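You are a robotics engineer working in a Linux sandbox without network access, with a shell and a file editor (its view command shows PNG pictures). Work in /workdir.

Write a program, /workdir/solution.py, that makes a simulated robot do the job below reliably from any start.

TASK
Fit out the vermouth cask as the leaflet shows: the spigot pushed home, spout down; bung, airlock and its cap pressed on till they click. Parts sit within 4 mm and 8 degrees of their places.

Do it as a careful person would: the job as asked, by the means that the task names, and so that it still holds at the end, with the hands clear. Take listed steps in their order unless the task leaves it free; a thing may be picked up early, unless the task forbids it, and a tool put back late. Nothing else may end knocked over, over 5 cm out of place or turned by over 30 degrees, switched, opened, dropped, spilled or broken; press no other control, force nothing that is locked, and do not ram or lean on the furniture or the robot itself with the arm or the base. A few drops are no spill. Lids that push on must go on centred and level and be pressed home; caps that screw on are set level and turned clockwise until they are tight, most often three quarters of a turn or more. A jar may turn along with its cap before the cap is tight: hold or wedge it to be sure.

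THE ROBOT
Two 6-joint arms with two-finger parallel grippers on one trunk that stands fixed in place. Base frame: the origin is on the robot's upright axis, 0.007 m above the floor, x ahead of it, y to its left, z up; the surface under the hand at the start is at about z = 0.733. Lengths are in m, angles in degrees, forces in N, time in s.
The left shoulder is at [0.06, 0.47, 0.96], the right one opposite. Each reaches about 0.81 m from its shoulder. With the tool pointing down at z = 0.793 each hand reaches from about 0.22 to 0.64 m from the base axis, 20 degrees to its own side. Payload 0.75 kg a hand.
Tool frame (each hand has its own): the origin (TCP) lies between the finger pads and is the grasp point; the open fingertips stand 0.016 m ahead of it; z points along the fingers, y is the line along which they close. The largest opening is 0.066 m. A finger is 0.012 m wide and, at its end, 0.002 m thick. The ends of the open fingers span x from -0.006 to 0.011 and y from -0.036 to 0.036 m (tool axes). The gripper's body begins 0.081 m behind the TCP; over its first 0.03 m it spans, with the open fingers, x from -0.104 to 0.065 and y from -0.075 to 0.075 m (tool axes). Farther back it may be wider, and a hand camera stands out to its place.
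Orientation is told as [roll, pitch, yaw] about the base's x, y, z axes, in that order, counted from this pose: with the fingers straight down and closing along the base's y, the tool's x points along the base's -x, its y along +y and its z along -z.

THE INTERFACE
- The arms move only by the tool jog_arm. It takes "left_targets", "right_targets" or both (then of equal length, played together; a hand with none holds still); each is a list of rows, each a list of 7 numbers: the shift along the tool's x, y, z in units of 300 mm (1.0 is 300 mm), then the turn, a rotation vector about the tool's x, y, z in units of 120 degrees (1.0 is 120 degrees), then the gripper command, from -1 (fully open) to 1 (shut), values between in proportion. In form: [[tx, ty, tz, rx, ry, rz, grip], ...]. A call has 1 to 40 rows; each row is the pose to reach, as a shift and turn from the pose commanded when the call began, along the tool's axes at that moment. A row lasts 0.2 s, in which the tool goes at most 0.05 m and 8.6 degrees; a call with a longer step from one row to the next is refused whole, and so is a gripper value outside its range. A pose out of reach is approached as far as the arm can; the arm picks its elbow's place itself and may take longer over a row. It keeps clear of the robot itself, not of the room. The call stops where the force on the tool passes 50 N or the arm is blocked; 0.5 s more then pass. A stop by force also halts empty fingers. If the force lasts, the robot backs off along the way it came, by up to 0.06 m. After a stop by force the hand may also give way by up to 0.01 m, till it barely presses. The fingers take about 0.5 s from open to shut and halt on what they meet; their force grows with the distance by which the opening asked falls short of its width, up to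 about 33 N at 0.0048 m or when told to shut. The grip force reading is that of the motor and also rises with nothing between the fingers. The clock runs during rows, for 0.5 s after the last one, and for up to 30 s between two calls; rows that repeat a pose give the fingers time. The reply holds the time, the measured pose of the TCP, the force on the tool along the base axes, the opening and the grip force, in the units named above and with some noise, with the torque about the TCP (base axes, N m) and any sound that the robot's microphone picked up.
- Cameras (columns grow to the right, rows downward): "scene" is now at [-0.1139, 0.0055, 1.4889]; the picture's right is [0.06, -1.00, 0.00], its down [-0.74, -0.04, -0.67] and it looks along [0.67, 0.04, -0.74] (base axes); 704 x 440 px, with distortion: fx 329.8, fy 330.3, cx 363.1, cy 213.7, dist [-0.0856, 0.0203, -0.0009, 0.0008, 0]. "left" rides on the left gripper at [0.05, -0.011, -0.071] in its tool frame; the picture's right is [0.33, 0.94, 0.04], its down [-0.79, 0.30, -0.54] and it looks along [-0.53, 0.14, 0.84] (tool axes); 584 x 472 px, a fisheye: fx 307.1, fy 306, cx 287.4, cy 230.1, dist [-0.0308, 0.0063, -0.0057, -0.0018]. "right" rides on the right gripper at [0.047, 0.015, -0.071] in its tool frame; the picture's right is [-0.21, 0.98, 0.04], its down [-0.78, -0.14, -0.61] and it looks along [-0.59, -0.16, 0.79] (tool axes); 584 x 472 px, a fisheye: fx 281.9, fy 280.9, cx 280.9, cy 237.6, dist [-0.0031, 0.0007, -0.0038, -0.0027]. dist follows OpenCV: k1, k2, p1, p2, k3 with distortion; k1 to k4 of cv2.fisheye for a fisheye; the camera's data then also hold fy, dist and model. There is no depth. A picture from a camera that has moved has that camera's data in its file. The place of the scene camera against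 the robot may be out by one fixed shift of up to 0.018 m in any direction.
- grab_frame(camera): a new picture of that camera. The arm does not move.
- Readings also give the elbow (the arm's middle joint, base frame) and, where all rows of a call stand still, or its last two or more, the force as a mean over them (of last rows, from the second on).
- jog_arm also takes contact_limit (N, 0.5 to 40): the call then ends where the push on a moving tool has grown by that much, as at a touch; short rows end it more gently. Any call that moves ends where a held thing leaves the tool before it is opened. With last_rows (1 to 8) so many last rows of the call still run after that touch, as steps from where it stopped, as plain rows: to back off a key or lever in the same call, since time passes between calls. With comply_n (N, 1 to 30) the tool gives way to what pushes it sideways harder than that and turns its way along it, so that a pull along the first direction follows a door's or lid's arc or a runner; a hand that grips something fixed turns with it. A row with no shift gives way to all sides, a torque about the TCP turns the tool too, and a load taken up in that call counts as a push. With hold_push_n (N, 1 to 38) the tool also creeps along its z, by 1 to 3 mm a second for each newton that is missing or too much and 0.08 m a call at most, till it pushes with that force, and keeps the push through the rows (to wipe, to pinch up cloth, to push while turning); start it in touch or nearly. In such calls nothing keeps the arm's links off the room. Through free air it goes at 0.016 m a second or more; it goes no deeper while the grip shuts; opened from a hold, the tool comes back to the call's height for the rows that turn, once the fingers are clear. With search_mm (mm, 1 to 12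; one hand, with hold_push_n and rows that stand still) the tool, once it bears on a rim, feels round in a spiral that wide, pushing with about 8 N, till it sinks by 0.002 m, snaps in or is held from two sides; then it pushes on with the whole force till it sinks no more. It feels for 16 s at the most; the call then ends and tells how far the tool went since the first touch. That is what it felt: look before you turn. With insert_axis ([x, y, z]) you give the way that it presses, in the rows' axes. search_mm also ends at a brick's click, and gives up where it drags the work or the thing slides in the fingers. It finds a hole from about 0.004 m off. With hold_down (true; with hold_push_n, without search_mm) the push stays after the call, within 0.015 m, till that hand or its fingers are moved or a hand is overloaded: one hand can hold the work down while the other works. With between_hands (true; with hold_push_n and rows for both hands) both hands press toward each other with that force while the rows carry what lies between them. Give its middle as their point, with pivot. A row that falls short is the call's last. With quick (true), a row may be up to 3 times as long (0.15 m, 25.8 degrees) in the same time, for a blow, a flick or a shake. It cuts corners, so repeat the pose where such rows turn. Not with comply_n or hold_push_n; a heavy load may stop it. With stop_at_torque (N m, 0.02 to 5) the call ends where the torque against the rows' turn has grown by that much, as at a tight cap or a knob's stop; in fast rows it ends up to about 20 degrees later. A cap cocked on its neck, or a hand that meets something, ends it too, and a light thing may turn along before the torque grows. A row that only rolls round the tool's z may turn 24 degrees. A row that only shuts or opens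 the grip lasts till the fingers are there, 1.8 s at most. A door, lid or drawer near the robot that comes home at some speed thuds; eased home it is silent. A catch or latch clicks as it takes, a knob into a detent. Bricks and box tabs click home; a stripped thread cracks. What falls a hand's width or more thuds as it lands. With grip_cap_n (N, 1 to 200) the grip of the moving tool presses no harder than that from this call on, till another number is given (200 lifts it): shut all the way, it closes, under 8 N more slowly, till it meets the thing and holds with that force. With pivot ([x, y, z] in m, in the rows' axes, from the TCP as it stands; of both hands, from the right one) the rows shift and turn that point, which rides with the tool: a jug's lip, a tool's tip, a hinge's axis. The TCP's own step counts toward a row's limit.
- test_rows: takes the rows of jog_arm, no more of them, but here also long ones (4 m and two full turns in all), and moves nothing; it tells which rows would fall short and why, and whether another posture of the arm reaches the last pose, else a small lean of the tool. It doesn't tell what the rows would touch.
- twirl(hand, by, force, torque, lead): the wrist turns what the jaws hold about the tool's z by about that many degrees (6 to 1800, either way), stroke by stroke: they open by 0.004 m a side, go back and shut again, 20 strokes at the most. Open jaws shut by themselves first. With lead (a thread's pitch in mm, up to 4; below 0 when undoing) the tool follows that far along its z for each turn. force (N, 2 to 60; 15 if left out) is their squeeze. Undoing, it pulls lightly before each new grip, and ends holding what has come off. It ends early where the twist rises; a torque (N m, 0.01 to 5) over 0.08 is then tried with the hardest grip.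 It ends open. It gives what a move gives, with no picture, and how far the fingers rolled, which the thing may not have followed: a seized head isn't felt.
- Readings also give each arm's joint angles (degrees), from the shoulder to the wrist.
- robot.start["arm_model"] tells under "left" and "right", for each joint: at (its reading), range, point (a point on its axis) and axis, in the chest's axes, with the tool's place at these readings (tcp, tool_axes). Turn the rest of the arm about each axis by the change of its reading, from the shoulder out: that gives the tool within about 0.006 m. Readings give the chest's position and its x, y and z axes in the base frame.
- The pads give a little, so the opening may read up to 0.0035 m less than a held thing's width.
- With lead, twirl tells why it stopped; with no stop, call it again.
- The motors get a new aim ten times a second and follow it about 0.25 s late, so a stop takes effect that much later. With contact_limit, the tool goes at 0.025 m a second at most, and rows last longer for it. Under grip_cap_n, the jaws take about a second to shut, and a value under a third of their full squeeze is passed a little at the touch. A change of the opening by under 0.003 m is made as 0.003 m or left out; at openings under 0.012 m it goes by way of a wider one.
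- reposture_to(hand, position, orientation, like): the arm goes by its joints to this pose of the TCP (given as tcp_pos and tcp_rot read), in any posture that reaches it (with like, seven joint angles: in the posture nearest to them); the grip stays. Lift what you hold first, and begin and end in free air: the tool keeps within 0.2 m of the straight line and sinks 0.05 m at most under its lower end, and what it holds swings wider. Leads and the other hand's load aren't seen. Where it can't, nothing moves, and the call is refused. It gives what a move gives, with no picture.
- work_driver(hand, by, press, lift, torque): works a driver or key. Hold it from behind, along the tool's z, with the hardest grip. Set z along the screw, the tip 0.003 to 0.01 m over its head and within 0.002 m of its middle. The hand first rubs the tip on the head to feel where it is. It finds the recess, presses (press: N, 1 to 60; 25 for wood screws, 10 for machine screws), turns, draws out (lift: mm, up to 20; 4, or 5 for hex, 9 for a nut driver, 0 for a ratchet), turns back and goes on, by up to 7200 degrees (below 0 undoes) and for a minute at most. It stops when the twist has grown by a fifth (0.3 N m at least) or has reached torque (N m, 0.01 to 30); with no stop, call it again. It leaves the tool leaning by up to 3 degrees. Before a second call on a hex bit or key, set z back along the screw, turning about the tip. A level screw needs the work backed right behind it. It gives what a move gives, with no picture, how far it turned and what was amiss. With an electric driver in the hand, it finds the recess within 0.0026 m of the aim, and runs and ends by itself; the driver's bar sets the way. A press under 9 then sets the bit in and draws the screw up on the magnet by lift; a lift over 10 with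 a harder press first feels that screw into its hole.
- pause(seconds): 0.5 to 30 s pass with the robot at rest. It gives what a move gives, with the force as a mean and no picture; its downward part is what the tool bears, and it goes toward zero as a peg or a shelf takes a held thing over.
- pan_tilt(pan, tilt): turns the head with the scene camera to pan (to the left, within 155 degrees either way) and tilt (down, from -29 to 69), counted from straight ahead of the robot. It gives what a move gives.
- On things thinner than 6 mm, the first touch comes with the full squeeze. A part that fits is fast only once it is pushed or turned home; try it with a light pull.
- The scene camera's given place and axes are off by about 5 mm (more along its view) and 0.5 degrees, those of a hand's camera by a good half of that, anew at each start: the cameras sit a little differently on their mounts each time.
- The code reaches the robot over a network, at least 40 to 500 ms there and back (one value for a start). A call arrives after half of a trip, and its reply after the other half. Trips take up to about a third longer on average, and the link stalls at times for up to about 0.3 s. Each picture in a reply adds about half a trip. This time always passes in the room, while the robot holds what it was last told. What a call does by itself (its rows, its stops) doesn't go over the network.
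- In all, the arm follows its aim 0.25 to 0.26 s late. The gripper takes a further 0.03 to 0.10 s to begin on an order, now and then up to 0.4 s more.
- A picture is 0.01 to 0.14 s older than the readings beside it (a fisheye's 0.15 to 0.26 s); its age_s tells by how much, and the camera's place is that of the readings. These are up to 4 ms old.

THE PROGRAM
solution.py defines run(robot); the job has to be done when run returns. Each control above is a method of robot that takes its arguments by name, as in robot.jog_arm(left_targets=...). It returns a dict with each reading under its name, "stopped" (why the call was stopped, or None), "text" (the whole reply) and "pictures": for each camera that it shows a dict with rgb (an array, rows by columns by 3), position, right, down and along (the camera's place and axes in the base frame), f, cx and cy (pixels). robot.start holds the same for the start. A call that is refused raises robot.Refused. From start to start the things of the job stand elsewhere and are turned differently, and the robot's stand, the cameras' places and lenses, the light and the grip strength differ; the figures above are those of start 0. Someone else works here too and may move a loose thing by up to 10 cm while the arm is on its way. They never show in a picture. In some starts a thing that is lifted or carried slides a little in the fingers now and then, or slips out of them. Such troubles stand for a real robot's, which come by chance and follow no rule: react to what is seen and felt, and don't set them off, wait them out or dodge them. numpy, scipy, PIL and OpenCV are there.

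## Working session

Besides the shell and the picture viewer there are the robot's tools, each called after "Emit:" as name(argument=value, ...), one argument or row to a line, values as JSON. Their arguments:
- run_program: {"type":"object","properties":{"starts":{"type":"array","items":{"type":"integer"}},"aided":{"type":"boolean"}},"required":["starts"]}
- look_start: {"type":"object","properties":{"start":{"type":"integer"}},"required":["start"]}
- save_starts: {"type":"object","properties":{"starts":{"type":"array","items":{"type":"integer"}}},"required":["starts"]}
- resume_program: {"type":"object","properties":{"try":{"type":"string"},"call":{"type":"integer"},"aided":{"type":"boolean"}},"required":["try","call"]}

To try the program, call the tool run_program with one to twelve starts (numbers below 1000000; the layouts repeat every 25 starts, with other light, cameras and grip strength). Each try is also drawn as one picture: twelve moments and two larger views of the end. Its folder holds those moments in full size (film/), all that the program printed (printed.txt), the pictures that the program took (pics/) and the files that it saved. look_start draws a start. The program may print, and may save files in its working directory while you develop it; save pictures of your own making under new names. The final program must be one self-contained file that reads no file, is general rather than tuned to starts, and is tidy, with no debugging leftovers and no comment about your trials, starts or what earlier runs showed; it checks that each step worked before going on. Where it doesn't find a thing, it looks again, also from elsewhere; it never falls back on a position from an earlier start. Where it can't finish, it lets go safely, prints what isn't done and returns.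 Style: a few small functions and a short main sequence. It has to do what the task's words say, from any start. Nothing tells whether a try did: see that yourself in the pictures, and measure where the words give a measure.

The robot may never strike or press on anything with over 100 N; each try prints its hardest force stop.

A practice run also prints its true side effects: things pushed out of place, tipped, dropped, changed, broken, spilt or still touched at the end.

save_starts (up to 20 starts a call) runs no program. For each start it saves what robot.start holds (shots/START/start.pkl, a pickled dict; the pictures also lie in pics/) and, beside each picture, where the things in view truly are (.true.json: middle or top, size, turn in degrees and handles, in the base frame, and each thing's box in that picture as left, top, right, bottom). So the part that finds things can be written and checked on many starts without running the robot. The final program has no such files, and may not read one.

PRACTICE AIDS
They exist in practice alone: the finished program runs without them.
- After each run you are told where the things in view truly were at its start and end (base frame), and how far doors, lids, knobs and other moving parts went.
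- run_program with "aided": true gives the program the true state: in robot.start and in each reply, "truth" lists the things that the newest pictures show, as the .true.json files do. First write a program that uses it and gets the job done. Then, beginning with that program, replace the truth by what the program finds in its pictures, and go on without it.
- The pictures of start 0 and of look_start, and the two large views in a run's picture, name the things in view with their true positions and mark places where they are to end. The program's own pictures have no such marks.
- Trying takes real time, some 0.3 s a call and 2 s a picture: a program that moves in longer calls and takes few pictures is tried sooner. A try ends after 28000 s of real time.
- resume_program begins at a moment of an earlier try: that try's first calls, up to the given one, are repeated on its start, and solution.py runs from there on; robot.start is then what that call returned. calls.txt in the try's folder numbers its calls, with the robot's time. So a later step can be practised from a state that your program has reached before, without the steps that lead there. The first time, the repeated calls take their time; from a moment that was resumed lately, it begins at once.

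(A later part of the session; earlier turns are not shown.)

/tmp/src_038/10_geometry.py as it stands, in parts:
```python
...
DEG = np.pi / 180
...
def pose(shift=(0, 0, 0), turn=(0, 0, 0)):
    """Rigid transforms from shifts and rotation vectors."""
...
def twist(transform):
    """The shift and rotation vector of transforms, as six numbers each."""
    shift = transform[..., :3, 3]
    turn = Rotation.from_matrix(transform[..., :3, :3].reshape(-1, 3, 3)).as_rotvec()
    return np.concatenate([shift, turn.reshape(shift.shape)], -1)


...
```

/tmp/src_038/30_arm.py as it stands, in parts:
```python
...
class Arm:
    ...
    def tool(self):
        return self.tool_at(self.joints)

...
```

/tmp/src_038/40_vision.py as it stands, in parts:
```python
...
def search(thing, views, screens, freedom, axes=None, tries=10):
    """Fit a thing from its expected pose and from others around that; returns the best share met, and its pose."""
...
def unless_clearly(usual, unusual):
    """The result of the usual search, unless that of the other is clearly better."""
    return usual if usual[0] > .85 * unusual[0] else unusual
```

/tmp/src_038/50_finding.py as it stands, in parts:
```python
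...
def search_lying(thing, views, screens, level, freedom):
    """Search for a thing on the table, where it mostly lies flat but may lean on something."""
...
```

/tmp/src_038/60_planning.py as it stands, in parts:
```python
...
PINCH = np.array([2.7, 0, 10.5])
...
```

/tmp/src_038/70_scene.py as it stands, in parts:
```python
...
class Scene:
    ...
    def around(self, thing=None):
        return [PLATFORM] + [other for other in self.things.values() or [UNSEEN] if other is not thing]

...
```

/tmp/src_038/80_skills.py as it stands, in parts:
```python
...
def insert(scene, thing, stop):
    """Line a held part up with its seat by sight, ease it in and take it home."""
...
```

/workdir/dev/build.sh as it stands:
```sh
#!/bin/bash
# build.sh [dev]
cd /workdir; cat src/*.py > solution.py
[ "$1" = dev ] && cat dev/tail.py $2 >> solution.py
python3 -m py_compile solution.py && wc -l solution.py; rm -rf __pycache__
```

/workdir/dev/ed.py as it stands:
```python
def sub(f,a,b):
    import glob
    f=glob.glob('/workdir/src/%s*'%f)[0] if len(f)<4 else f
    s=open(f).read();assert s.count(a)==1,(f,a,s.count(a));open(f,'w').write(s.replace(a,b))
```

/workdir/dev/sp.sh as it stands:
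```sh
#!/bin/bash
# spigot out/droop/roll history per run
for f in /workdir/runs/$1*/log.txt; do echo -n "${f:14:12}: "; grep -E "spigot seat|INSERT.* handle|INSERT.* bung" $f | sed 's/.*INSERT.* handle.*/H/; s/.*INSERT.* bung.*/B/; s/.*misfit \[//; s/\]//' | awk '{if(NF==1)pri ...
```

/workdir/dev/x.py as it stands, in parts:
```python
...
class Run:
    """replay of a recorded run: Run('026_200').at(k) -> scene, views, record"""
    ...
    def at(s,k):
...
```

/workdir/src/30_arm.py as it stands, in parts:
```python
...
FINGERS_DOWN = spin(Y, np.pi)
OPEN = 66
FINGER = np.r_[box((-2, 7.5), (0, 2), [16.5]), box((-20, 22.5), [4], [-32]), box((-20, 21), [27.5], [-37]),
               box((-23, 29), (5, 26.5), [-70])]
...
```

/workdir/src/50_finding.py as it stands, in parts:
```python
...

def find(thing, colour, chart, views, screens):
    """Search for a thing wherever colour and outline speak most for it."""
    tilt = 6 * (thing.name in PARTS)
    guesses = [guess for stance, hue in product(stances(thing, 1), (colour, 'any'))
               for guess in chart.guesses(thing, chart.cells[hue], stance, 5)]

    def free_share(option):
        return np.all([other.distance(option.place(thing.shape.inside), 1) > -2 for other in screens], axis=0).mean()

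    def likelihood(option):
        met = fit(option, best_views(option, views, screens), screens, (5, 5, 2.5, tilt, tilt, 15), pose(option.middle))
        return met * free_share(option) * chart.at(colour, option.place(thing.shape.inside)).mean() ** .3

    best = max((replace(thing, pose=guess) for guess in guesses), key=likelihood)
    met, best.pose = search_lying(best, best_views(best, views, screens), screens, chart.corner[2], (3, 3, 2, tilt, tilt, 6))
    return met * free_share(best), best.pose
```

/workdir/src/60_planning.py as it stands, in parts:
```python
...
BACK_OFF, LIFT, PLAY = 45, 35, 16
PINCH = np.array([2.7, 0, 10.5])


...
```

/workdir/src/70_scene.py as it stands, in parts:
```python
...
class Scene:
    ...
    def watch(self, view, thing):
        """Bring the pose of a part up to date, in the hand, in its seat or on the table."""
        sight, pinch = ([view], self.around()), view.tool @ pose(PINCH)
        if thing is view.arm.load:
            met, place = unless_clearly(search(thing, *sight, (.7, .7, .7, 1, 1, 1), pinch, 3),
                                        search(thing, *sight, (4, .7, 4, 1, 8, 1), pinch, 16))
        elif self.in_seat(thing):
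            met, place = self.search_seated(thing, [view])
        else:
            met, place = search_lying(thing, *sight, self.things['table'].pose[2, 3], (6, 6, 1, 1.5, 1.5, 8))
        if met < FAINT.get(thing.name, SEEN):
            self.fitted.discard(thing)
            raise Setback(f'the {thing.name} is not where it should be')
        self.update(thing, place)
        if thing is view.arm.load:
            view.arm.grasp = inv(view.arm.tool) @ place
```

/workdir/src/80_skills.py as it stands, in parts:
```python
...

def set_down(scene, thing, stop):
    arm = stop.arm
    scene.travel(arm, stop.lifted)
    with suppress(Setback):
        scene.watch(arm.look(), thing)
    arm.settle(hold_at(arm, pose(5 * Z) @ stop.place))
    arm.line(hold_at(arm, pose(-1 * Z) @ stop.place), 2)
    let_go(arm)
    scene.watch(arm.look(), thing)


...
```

View /workdir/dev/v.jpg

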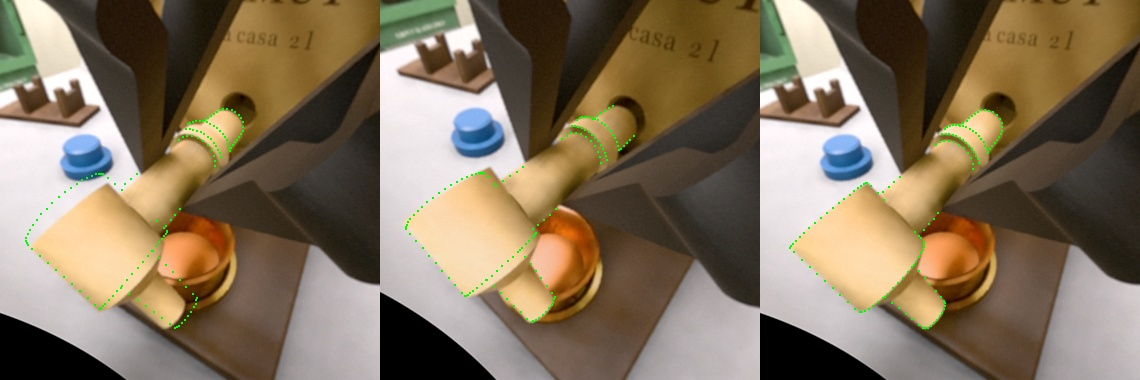

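```bash
cd /workdir/dev; cat > /tmp/e.py <<'E'
import sys; sys.path.insert(0,'/workdir/dev')
from ed import sub
sub('70','''        sight, pinch = ([view], self.around()), view.tool @ pose(PINCH)
        if thing is view.arm.load:
            met, place = unless_clearly(search(thing, *sight, (.7, .7, .7, 1, 1, 1), pinch, 3),
                                        search(thing, *sight, (4, .7, 4, 1, 8, 1), pinch, 16))
''','''        if thing is view.arm.load:
            met, place = search_held(thing, view, self.around())
''')
sub('70','search_lying(thing, *sight, ','search_lying(thing, [view], self.around(), ')
sub('50','''def find(thing''','''def search_held(thing, view, screens):
    """Search for a thing in the hand, where it mostly stays put but may slide, swivel or roll."""
    x, _, z = thing.pose[:3, 2] @ view.tool[:3, :3]
    axes, roll = view.tool @ pose(PINCH, np.arctan2(x, z) * Y), 8 if thing.shape.turns == 1 else 1
    return unless_clearly(search(thing, [view], screens, (.7, .7, .7, 1, 1, roll ** .5), axes, 3),
                          search(thing, [view], screens, (4, .7, 4, 1, 8, roll), axes, 24))


def find(thing''')
sub('60','PINCH = np.array([2.7, 0, 10.5])\n','')
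sub('30','OPEN = 66\n','OPEN, PINCH = 66, np.array([2.7, 0, 10.5])\n')
E
python3 /tmp/e.py; cat > /tmp/g.py <<'E'
import sys; sys.path.insert(0,'/workdir/dev')
from x import *
from multiprocessing import Pool
D=np.repeat([1,DEG],3)
def job(name):
    R=Run(name);out=[]
    for k,r in enumerate(R.rec[:-1]):
        if r['kind']!='watch' or R.rec[k-1]['kind'] not in('insert','set_down') and not (r['name']=='handle' and R.rec[k-2]['kind']=='insert'): continue
        S,V,r=R.at(k);t=S.things[r['name']];v=V[0]
        if t is not v.arm.load: continue
        m,P=search_held(t,v,S.around());a=t.pose[:3,2]@v.tool[:3,:3];ax=v.tool@pose(PINCH,np.arctan2(a[0],a[2])*Y);d=twist(inv(ax)@P@inv(t.pose)@ax)/D
        m2,P2=search(t,V,S.around(),(4,2,4,5,8,8),ax,40)
        out.append('%s %.2f%s%s'%(t.name[:3],m,str(d.round().astype(int)) if norm(d[:3])>2.5 or norm(d[3:])>3 else '','(W %.2f %s)'%(m2,(twist(inv(ax)@P2@inv(t.pose)@ax)/D).round().astype(int)) if m2>m+.06 else ''))
    print(R.name,*out)
Pool(2).map(job,[d.split('/')[-1] for d in glob.glob('/workdir/runs/03[78]*')],1)
E
python3 /tmp/g.py | sed 's/  */ /g; s/0\./\./g'
```

```text
037_423 spi .65 air .49 cup .73[-1 0 7 0 3 0] spi .63 han .62[-2 0 3 -1 0 0] bun .59 air .58 flo .61 cap .70
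038_403 cup .68(W .76 [ 2 1 -2 -1 2 0]) spi .66 han .65 bun .44(W .53 [ 1 0 -1 7 1 0]) bun .65 air .32(W .48 [ 1 -3 0 2 1 0]) flo .50(W .56 [ 1 -1 0 1 -1 0]) cap .64(W .72 [-1 0 0 1 2 0])
038_400 cup .72 spi .62[0 1 0 0 0 6](W .71 [-1 1 -1 0 -1 7]) han .54(W .62 [-1 -1 1 2 -2 1]) bun .62 air .54(W .64 [ 0 0 -1 -2 1 0]) flo .61(W .69 [ 1 1 -2 0 0 0]) cap .54[-1 -1 -8 -1 -4 0](W .67 [ 0 2 -3 0 1 0])
037_411 air .39(W .48 [ 0 1 0 -1 0 0]) cup .69 spi .67 han .57 bun .63 air .48 flo .62 cap .68 han .68 han .60
038_404 cup .79 cup .66(W .73 [ 0 2 -1 1 0 0]) spi .64(W .72 [ 0 0 0 0 0 -12]) han .64[-2 1 3 -1 0 0] bun .62 air .73[-2 1 -1 0 4 0] flo .61 cap .68
037_424 spi .69 cup .69 spi .73 han .61 bun .38(W .50 [ 0 -1 -7 -4 -1 0]) bun .45[ 0 2 -5 1 4 0] air .62(W .69 [ 0 0 -1 0 1 0]) flo .60 cap .65
037_421 cap .35[ 3 0 -2 0 -4 0] cup .65 spi .67 han .54 bun .54 air .58(W .68 [ 1 -1 1 0 0 0]) flo .59 cap .64(W .72 [ 0 1 -1 1 -1 0])
038_405 cup .68 spi .64 han .58 bun .54 air .63 flo .64 cap .67
038_401 cup .67 spi .52(W .62 [0 3 0 0 0 4]) han .52 bun .53(W .61 [-1 0 -1 0 2 0]) air .55 flo .59[ 2 2 -2 0 0 0] cap .55(W .64 [ 0 1 2 -2 0 0])
037_422 cup .74 spi .49(W .57 [ 1 -1 0 -1 -1 9]) han .56(W .64 [-2 0 2 0 0 2]) bun .65[ 1 1 1 1 -4 0] air .49(W .62 [ 0 -1 0 -1 1 0]) flo .55 cap .68
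038_406 cup .70 spi .71[ -3 -1 0 1 -3 -11] han .57[ 0 0 -6 1 6 -1] bun .54 air .64 flo .55(W .64 [ 1 1 1 -1 0 0]) cap .65
037_413 flo .44(W .51 [-1 -1 0 1 0 0]) cup .65 spi .60[-1 -2 0 1 1 -5](W .67 [-1 -2 0 0 1 -6]) han .58 bun .53(W .60 [ 0 -1 0 -7 -2 0]) air .60[ 0 0 -4 0 4 0](W .67 [ 0 1 -3 0 4 0]) flo .52 cap .63
```

```bash
cd /workdir/dev; sed -i 's/(.7, .7, .7, 1, 1, roll \*\* .5), axes, 3)/(1, 1.5, 1.2, 1.2, 1.5, roll ** .5), axes, 8)/; s/(4, .7, 4, 1, 8, roll), axes, 24)/(4, 1.5, 4, 1.5, 8, roll), axes, 30)/' ../src/50_finding.py; python3 /tmp/g.py | sed 's/  */ /g; s/0\./\./g'; ./build.sh dev
```

```text
037_423 spi .65 air .50 cup .68[ 1 -1 3 0 -2 0] spi .66 han .55 bun .58 air .60 flo .62 cap .74
038_403 cup .69 spi .66 han .64 bun .47 bun .65 air .42[ 0 -3 0 3 1 0](W .49 [ 1 -3 0 2 1 0]) flo .54 cap .69
038_400 cup .69[1 1 2 3 1 0] spi .69[-1 1 -1 0 -1 6] han .57 bun .61 air .59 flo .65 cap .63[ 0 2 -3 0 0 0]
037_411 air .45 cup .70 spi .71 han .60 bun .63 air .49 flo .62 cap .72 han .69 han .63
038_404 cup .77 cup .69 spi .64(W .72 [ 0 0 0 0 0 -11]) han .60 bun .66 air .68[-2 1 -1 0 4 0](W .74 [-2 1 -1 0 4 0]) flo .61 cap .69
037_424 spi .70 cup .69 spi .72 han .61(W .68 [-1 1 2 -3 -2 -1]) bun .41(W .50 [ 0 -2 -10 -3 1 0]) bun .51[-1 2 -8 -1 2 0] air .68 flo .62 cap .68
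037_421 cap .31 cup .67 spi .69 han .53 bun .54 air .62 flo .60 cap .69
038_405 cup .72[-1 0 1 -1 3 0] spi .65 han .59 bun .57 air .65 flo .68 cap .71
038_401 cup .68 spi .55[-1 3 0 1 0 2](W .61 [ 0 3 0 0 -1 -7]) han .53 bun .59 air .57 flo .60 cap .55(W .64 [0 0 1 3 2 0])
037_422 cup .75 spi .53[ 1 -1 0 0 -1 3] han .59(W .65 [-2 0 2 -1 0 2]) bun .66[ 1 1 1 0 -4 0] air .59 flo .56 cap .72
038_406 cup .72 spi .70[ -3 -1 0 1 -3 -11] han .56 bun .55 air .67 flo .60 cap .67
037_413 flo .48 cup .68 spi .62[-1 -2 0 1 1 -5] han .58 bun .53(W .60 [ 0 -1 0 -6 -1 0]) air .66[ 0 1 -3 0 4 0] flo .52 cap .64
1556 solution.py
```

Emit:
run_program(
  starts=[407,408,409,410,414,419],
  aided=true,
)

```text
start 407: the program ran to its end; ended at 697 s after 342 calls; force stops 1, the hardest at 50 N; side effects: none; picture: runs/039_start407/film.png
truly, at the start (base frame, m): vermouth cask middle [0.347, 0.111, 0.834], turned -98.0 degrees; wooden spigot middle [0.293, 0.343, 0.744], turned 67.0 degrees; spigot handle middle [0.38, -0.244, 0.751], turned 113.0 degrees; copper drip cup middle [0.252, 0.361, 0.744], turned -138.0 degrees; airlock float middle [0.344, -0.281, 0.757], turned 62.0 degrees; bored bung middle [0.227, -0.215, 0.744], turned -169.0 degrees; airlock body middle [0.42, -0.023, 0.75], turned -42.0 degrees; airlock cap middle [0.321, -0.148, 0.744], turned 80.0 degrees; fittings block middle [0.456, -0.173, 0.742], turned -91.0 degrees; tap rest middle [0.446, 0.333, 0.752], turned -57.0 degrees; leaflet middle [0.662, 0.213, 0.856], turned -93.0 degrees
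truly, at the end (base frame, m): vermouth cask middle [0.347, 0.111, 0.834], turned -98.0 degrees; wooden spigot middle [0.275, 0.122, 0.805], turned -98.0 degrees; spigot handle middle [0.237, 0.127, 0.829], turned -98.0 degrees; copper drip cup middle [0.237, 0.128, 0.757], turned 81.0 degrees; airlock float middle [0.397, 0.104, 0.992], turned 33.0 degrees; bored bung middle [0.395, 0.104, 0.94], turned 96.0 degrees; airlock body middle [0.395, 0.104, 0.972], turned -151.0 degrees; airlock cap middle [0.395, 0.104, 1.013], turned 110.0 degrees; tap rest middle [0.446, 0.333, 0.752], turned -57.0 degrees
All parts are fitted.
cupL > spiL > spiL hanR > bunR > bunL ! bunL airR > floR > floL capL > hanL | fitted 7 | real 898 cpu 134

start 408: the program ran to its end; ended at 715 s after 350 calls; force stops 0; side effects: none; picture: runs/039_start408/film.png
truly, at the start (base frame, m): vermouth cask middle [0.405, 0.203, 0.84], turned -91.0 degrees; wooden spigot middle [0.5, 0.494, 0.749], turned -34.0 degrees; spigot handle middle [0.289, -0.095, 0.756], turned -59.0 degrees; copper drip cup middle [0.325, 0.411, 0.749], turned -138.0 degrees; airlock float middle [0.371, 0.069, 0.762], turned -144.0 degrees; bored bung middle [0.431, -0.207, 0.749], turned 3.0 degrees; airlock body middle [0.593, 0.025, 0.755], turned 49.0 degrees; airlock cap middle [0.366, -0.214, 0.749], turned -87.0 degrees; tap rest middle [0.418, 0.379, 0.757], turned -136.0 degrees; fittings block middle [0.497, -0.112, 0.747], turned -45.0 degrees
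truly, at the end (base frame, m): vermouth cask middle [0.405, 0.203, 0.84], turned -91.0 degrees; wooden spigot middle [0.331, 0.204, 0.811], turned -91.0 degrees; spigot handle middle [0.292, 0.205, 0.835], turned 88.0 degrees; copper drip cup middle [0.292, 0.205, 0.762], turned 105.0 degrees; airlock float middle [0.454, 0.202, 1.001], turned 149.0 degrees; bored bung middle [0.454, 0.202, 0.948], turned -18.0 degrees; airlock body middle [0.454, 0.202, 0.98], turned -174.0 degrees; airlock cap middle [0.454, 0.202, 1.022], turned -177.0 degrees; tap rest middle [0.418, 0.379, 0.757], turned -136.0 degrees
All parts are fitted.
cupL > spiL > hanL > bunR _ ! bunL > airR _ airL > floL > capR _ capL > hanL | fitted 7 | real 880 cpu 145

start 409: the program ran to its end; ended at 671 s after 302 calls; force stops 0; side effects: none; picture: runs/039_start409/film.png
truly, at the start (base frame, m): vermouth cask middle [0.44, 0.154, 0.836], turned -105.0 degrees; wooden spigot middle [0.544, 0.283, 0.754], turned -118.0 degrees; spigot handle middle [0.249, -0.203, 0.757], turned -159.0 degrees; copper drip cup middle [0.333, 0.412, 0.75], turned -108.0 degrees; airlock float middle [0.337, -0.005, 0.763], turned 57.0 degrees; bored bung middle [0.395, 0.008, 0.75], turned -102.0 degrees; airlock body middle [0.236, -0.066, 0.756], turned 121.0 degrees; airlock cap middle [0.547, 0.011, 0.75], turned -51.0 degrees; fittings block middle [0.494, -0.175, 0.748], turned -121.0 degrees; tap rest middle [0.495, 0.318, 0.758], turned -107.0 degrees
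truly, at the end (base frame, m): vermouth cask middle [0.44, 0.154, 0.836], turned -105.0 degrees; wooden spigot middle [0.373, 0.172, 0.808], turned -105.0 degrees; spigot handle middle [0.338, 0.181, 0.831], turned 75.0 degrees; copper drip cup middle [0.338, 0.18, 0.762], turned 93.0 degrees; airlock float middle [0.485, 0.141, 0.987], turned 51.0 degrees; bored bung middle [0.485, 0.142, 0.937], turned -121.0 degrees; airlock body middle [0.485, 0.142, 0.967], turned 97.0 degrees; airlock cap middle [0.485, 0.142, 1.006], turned 60.0 degrees; tap rest middle [0.495, 0.318, 0.758], turned -107.0 degrees
All parts are fitted.
cupL > spiL > hanR > hanL bunL > airL > floL > capR _ capL > hanL | fitted 6 | real 842 cpu 133

start 410: the program ran to its end; ended at 666 s after 330 calls; force stops 0; side effects: none; picture: runs/039_start410/film.png
truly, at the start (base frame, m): vermouth cask middle [0.492, 0.091, 0.84], turned -89.0 degrees; wooden spigot middle [0.495, 0.356, 0.755], turned -81.0 degrees; spigot handle middle [0.31, -0.222, 0.762], turned -18.0 degrees; copper drip cup middle [0.506, 0.265, 0.755], turned -20.0 degrees; airlock float middle [0.418, -0.108, 0.767], turned -38.0 degrees; bored bung middle [0.334, -0.121, 0.755], turned 137.0 degrees; airlock body middle [0.249, -0.212, 0.761], turned 66.0 degrees; airlock cap middle [0.657, -0.175, 0.755], turned -177.0 degrees; tap rest middle [0.61, 0.271, 0.762], turned -115.0 degrees; fittings block middle [0.541, -0.211, 0.753], turned -79.0 degrees
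truly, at the end (base frame, m): vermouth cask middle [0.491, 0.091, 0.84], turned -89.0 degrees; wooden spigot middle [0.422, 0.09, 0.813], turned -89.0 degrees; spigot handle middle [0.386, 0.09, 0.835], turned 90.0 degrees; copper drip cup middle [0.385, 0.09, 0.767], turned 97.0 degrees; airlock float middle [0.537, 0.091, 0.991], turned -28.0 degrees; bored bung middle [0.538, 0.092, 0.941], turned 163.0 degrees; airlock body middle [0.538, 0.092, 0.971], turned -113.0 degrees; airlock cap middle [0.538, 0.092, 1.011], turned -142.0 degrees
All parts are fitted.
cupL > spiL > spiL hanR > bunL > airR > floL > capR _ capL > hanL | fitted 7 | real 853 cpu 133

start 414: the program ran to its end; ended at 622 s after 303 calls; force stops 0; side effects: none; picture: runs/039_start414/film.png
truly, at the start (base frame, m): vermouth cask middle [0.347, 0.046, 0.837], turned 180.0 degrees; wooden spigot middle [0.377, 0.348, 0.756], turned 157.0 degrees; spigot handle middle [0.32, -0.237, 0.763], turned 3.0 degrees; copper drip cup middle [0.273, 0.309, 0.756], turned 9.0 degrees; airlock float middle [0.613, -0.064, 0.768], turned -93.0 degrees; bored bung middle [0.202, -0.276, 0.756], turned -91.0 degrees; airlock body middle [0.498, -0.016, 0.762], turned -50.0 degrees; airlock cap middle [0.295, -0.307, 0.756], turned -60.0 degrees; fittings block middle [0.419, -0.267, 0.782], turned -151.0 degrees; tap rest middle [0.486, 0.225, 0.763], turned -90.0 degrees; leaflet middle [0.684, 0.194, 0.873], turned -99.0 degrees
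truly, at the end (base frame, m): vermouth cask middle [0.347, 0.046, 0.837], turned 180.0 degrees; wooden spigot middle [0.348, 0.112, 0.811], turned 180.0 degrees; spigot handle middle [0.348, 0.146, 0.832], turned 179.0 degrees; copper drip cup middle [0.347, 0.146, 0.768], turned 146.0 degrees; airlock float middle [0.348, 0.002, 0.98], turned -83.0 degrees; bored bung middle [0.347, 0.002, 0.933], turned 104.0 degrees; airlock body middle [0.347, 0.002, 0.961], turned -169.0 degrees; airlock cap middle [0.347, 0.002, 0.999], turned 40.0 degrees; fittings block middle [0.419, -0.267, 0.782], turned -151.0 degrees; tap rest middle [0.486, 0.225, 0.763], turned -90.0 degrees
All parts are fitted.
cupL > spiL > spiL hanR _ hanL > bunR > airR > floR > capR > hanL | fitted 7 | real 817 cpu 129

start 419: the program ran to its end; ended at 973 s after 461 calls; force stops 0; side effects: none; picture: runs/039_start419/film.png
truly, at the start (base frame, m): vermouth cask middle [0.35, 0.024, 0.833], turned -82.0 degrees; wooden spigot middle [0.452, 0.143, 0.748], turned -157.0 degrees; spigot handle middle [0.284, -0.142, 0.755], turned 63.0 degrees; copper drip cup middle [0.25, 0.198, 0.749], turned -85.0 degrees; airlock float middle [0.348, -0.085, 0.761], turned -145.0 degrees; bored bung middle [0.33, -0.191, 0.748], turned -179.0 degrees; airlock body middle [0.315, -0.255, 0.754], turned -157.0 degrees; airlock cap middle [0.464, -0.306, 0.748], turned -95.0 degrees; fittings block middle [0.476, -0.166, 0.746], turned -101.0 degrees; tap rest middle [0.375, 0.274, 0.756], turned -133.0 degrees; leaflet middle [0.602, 0.309, 0.877], turned -80.0 degrees
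truly, at the end (base frame, m): vermouth cask middle [0.35, 0.024, 0.833], turned -82.0 degrees; wooden spigot middle [0.28, 0.014, 0.805], turned -82.0 degrees; spigot handle middle [0.245, 0.01, 0.828], turned -83.0 degrees; copper drip cup middle [0.248, 0.011, 0.761], turned 101.0 degrees; airlock float middle [0.395, 0.029, 0.981], turned 162.0 degrees; bored bung middle [0.395, 0.03, 0.932], turned -86.0 degrees; airlock body middle [0.395, 0.03, 0.962], turned -121.0 degrees; airlock cap middle [0.395, 0.03, 1.001], turned -133.0 degrees; tap rest middle [0.375, 0.274, 0.756], turned -133.0 degrees; leaflet middle [0.602, 0.309, 0.877], turned -80.0 degrees
Looking again, because the cask is not where it was
Looking again, because the cask is not where it was
All parts are fitted.
cupL > spiL _ spiL > spiL hanR > bunR > airR ! airR ! airR > floR > capR > hanR | fitted 7 | real 1094 cpu 175
```

```bash
cd /workdir/dev; cat > g.sh <<'E'
#!/bin/bash
# g.sh run grep-args... : compact grep in a log
f=/workdir/runs/${1/_/_start}/log.txt; shift
grep "$@" $f | sed 's/  */ /g; s/\[ /[/g; s/ \]/]/g; s/^\[\([0-9]*\) [0-9]*s\]/\1/; s/-0\.\([] ]\)/0\1/g; s/\([0-9]\)\.\([] ]\)/\1\2/g; s/\([[ -]\)0\./\1./g; s/watch//' | cut -c1-${W:-130}
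E
chmod +x g.sh; ./g.sh 039_407 -A52 "INSERT.* bung" | grep -v "cask\|settle" | tail -n +4| head -34; ./g.sh 039_407 "float seat"; ./g.sh 039_408 -B1 -A4 SETBACK; ./g.sh 039_419 -m1 -B1 -A1 SETBACK;  ./g.sh 039_409 -E "handle seat"; ./sp.sh 039
```

```text
175 #36 bung hand [.61, .61] [-.1 .1 -.3 .1 .5 .1] misfit [.3 -.1 3.4 -.4 -.3 -.1]
177 push 6 F [-7.1 -10.3 1.5] [-.5 .3 1.6 -.1 -.2 -.4] w 34.6
178 push 12 F [3.8 4.7 10.8] [-.4 .4 1.5 -.1 -.2 -.3] w 34.6
179 push 18 F [-2.2 -1.9 13.5] [-.3 .6 1.3 0 -.2 -.4] w 34.6
180 push 24 F [8.6 13.2 22.3] [-.1 1.5 .2 .2 -.2 -.1] w 34.6
181 push 30 F [.6 2.1 24.3] [.6 4.4 -6.7 1.1 -1 -.2] w 33.8
182 push 0 F [-4.4 -8.1 -2] [-.3 3.5 -6.2 .7 -.7 -.2] w 33.8
186 #37 bung seat [.25, .57, .63] [.3 -4.1 6.8 -.6 .7 .3] misfit [-.1 -.7 .6 .1 0 .1]
186 VISIT#38 bung left cost 1.5 tilt 10 h 24 w 36.0 at [394 104 927] q [-44 23 78 -7 71 -139]
194 #39 bung seat [.62, .62, .57] [.4 .7 -.5 -.1 .2 -.3] misfit [.3 0 0 0 .2 -.2]
197 width 34.9
198 #40 bung hand [.53, .57] [.6 .1 -.7 .3 -.2 .1] misfit [.3 .3 .8 -.3 .4 -.2]
200 push 6 F [-3 2.6 2.2] [.4 .4 .8 0 .1 -.2] w 34.9
201 push 12 F [5.8 -5.7 11.5] [.6 .3 .7 0 .1 -.2] w 34.9
202 push 18 F [10.6 -10.7 21.5] [.7 .3 .5 .1 .2 -.1] w 34.9
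203 push 24 F [8.7 -8.5 24] [.8 .2 .4 .1 .1 -.1] w 34.9
204 push 30 F [9 -9.2 26.8] [1.2 -.3 -.6 -.1 .1 -.1] w 34.9
205 push 36 F [11.2 -10.3 31.7] [1.2 -1.3 -4.5 -.5 -.2 -.3] w 34.9
206 TEXT jog_arm ['stopped in row 3 (left hand): the force on the tool passed its limit at 50 N (the readings are from after the s
207 SETBACK stopped in row 3 (left hand): the force on the tool passed its limit at 50 N (the readings are from after the stop); t
211 #41 bung seat [.51, .58, .58] [-.1 .8 4.9 -.1 -.5 .2] misfit [.9 -.4 .6 -.4 -.7 0]
211 VISIT#42 bung left cost 1.5 tilt 9 h 24 w 36.0 at [392 105 927] q [-50 23 78 7 72 136]
218 #43 bung seat [.64, .64, .59] [-.3 .2 -.5 .4 .7 -.4] misfit [.5 -.2 .1 0 0 -.4]
222 width 33.8
223 #44 bung hand [.58, .56] [.5 .5 -1 -.6 -.7 .4] misfit [.5 .5 1.1 .5 -.7 .1]
225 push 6 F [10 -11.3 11] [-.4 .4 1 .1 .1 .1] w 33.8
226 push 12 F [-2.7 3.4 7.5] [.1 .1 .9 0 0 .1] w 33.8
227 push 18 F [1 .2 14.7] [.3 -.1 .8 -.1 0 .1] w 33.8
228 push 24 F [9.7 -10.4 27.3] [.1 .1 .5 0 .1 0] w 33.8
229 TEXT jog_arm ['heard: snap']
229 push 30 F [9 -8.1 26.6] [-.1 0 -.4 0 .2 -.1] w 33.8
230 push 0 F [-2.8 3.8 1.1] [-.2 0 -.2 .1 .1 0] w 33.8
234 #45 bung seat [.7, .7, .69] [.3 .1 .2 0 -.2 -.6] misfit [.2 0 0 .1 -.1 .4]
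234 VISIT#46 airlock right cost 2.0 tilt 21 h 55 w 40.2 at [392 0 751] q [42 52 61 23 65 -108]
294 #59 float seat [.55, .57, .47] [-1.3 .9 .3 -2.6 1.5 -.3] misfit [-2.5 -.2 2.6 -2.9 1.5 -.2]
302 #61 float seat [.36, .35, .34] [1.1 .5 -2.5 2.7 -1.6 -.3] misfit [-1.4 .2 0 -.2 -.1 .5]
150 SET_DOWN#29 bung right cost .6 tilt 0 h 24 w 36.5 at [310 -25 737] q [61 42 76 0 62 109]
154 SETBACK the bung is not where it should be ['fit_parts', 'carry', 'set_down', ''] [25.4, 22.6]
154 #30 bung hand [.25, .28] [0 0 0 0 0 0]
157 settle 3 [0 -.2 -.1 -.1 .1 -.1] F [9.2 16.2 -7.2]
162 #31 bung table [.72, .73] [-.5 -.7 0 0 .1 .6]
162 VISIT#32 bung left cost .7 tilt 10 h 24 w 36.5 at [310 -25 737] q [-60 45 69 -8 59 -128]
217 VISIT#43 airlock right cost 1.2 tilt 12 h 52 w 37.6 at [345 -242 756] q [49 12 133 -21 31 42]
223 SETBACK the cask is not where it was ['fit_parts', 'carry', 'visit', 'spot_cask'] [34.4, 53.6]
223 cask [.26] [0 0 0 0 0 0]
141 #26 handle seat [.71, .72, .66] [-.2 -.6 .8 0 0 -.3] misfit [-.1 .1 0 .1 0 -.2]
150 #29 handle seat [.67, .7, .65] [-.3 .3 0 -.2 0 .4] misfit [-.4 .4 0 -.1 0 .1]
161 #32 handle seat [.6, .71, .57] [.4 -.2 .6 0 .1 1] misfit [0 .3 0 0 0 .8]
298 #68 handle seat [.66, .68, .61] [-.3 -.4 0 0 .1 -.5] misfit [-.4 -.1 0 0 .1 .3]
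039_start407: 0.2/-1/58 0.1/-0/60 0.2/-2/-1 H 0.1/-1/-1 0.1/-1/-1 -0./-2/-2 0.1/-1/-2 B 0.2/-1/-0 
039_start408: 0.7/-1/3 H 0.1/-1/-0 0.1/-1/1 0.2/-1/-2 0./-1/0 B 0.1/-0/0 
039_start409: -0.2/-2/0 H 0./-1/-1 -0.1/-2/-1 0.2/-2/-2 1./-2/-7 1.1/-2/-6 0.3/-0/-2 B 0.7/-1/-1 
039_start410: -0.2/-0/61 0.1/-1/61 0.7/-1/1 H -0.1/-0/-0 -0./-0/-0 -0./0/-6 0.2/-1/-1 B 0.6/-2/-0 
039_start414: 0.2/-1/25 0.2/-1/26 0.3/-1/-0 H 0.2/-1/-0 0.1/-2/-0 0.7/-2/-0 1.2/-1/1 B -0.3/-0/0 
039_start419: 0.1/-1/-30 0./-0/-31 0.2/-1/2 H -1.7/-1/2 -0.4/-1/4 -1.4/-1/3 -0./0/-0 B 1.7/-1/1 
```

```bash
cd /workdir; wc -l src/*; ls dev
```

```text
   78 src/10_geometry.py
  134 src/20_shapes.py
   41 src/25_parts.py
  205 src/30_arm.py
  131 src/40_vision.py
  110 src/45_calibration.py
  171 src/50_finding.py
  198 src/60_planning.py
  179 src/70_scene.py
  216 src/80_skills.py
 1463 total
__pycache__
a1.py
a2.py
a3.py
a4.py
a5.py
a6.py
a7.py
a8.py
b1.py
b2.py
b3.py
b4.py
b5.py
b6.py
b7.py
b8.py
b9.py
ba.py
build.sh
c1.py
c2.py
c3.py
c4.py
c5.py
c6.py
c7.py
c8.py
closeup_run.py
col.pkl
d1.py
dims.py
e.py
ed.py
exp.py
exp2.py
exp_brace.py
g.sh
gap.py
h.py
ins.py
k1.py
l.sh
lag.npy
lagfit.py
layouts.pkl
layouts.py
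lib.py
m0.jpg
m1.jpg
m2.jpg
m3.jpg
mock.py
mont.py
p.py
plot.py
pr.py
q1.py
q2.py
q3.py
q4.py
q5.py
q6.py
q7.py
q8.py
sc.py
sp.sh
st.py
stage1.pkl
stage2.pkl
stage3.pkl
stage3_old.pkl
t.py
tab.py
tail.py
tight.py
tr.py
truths.pkl
truths.py
v.jpg
v2.jpg
w.py
why.py
x.py
```

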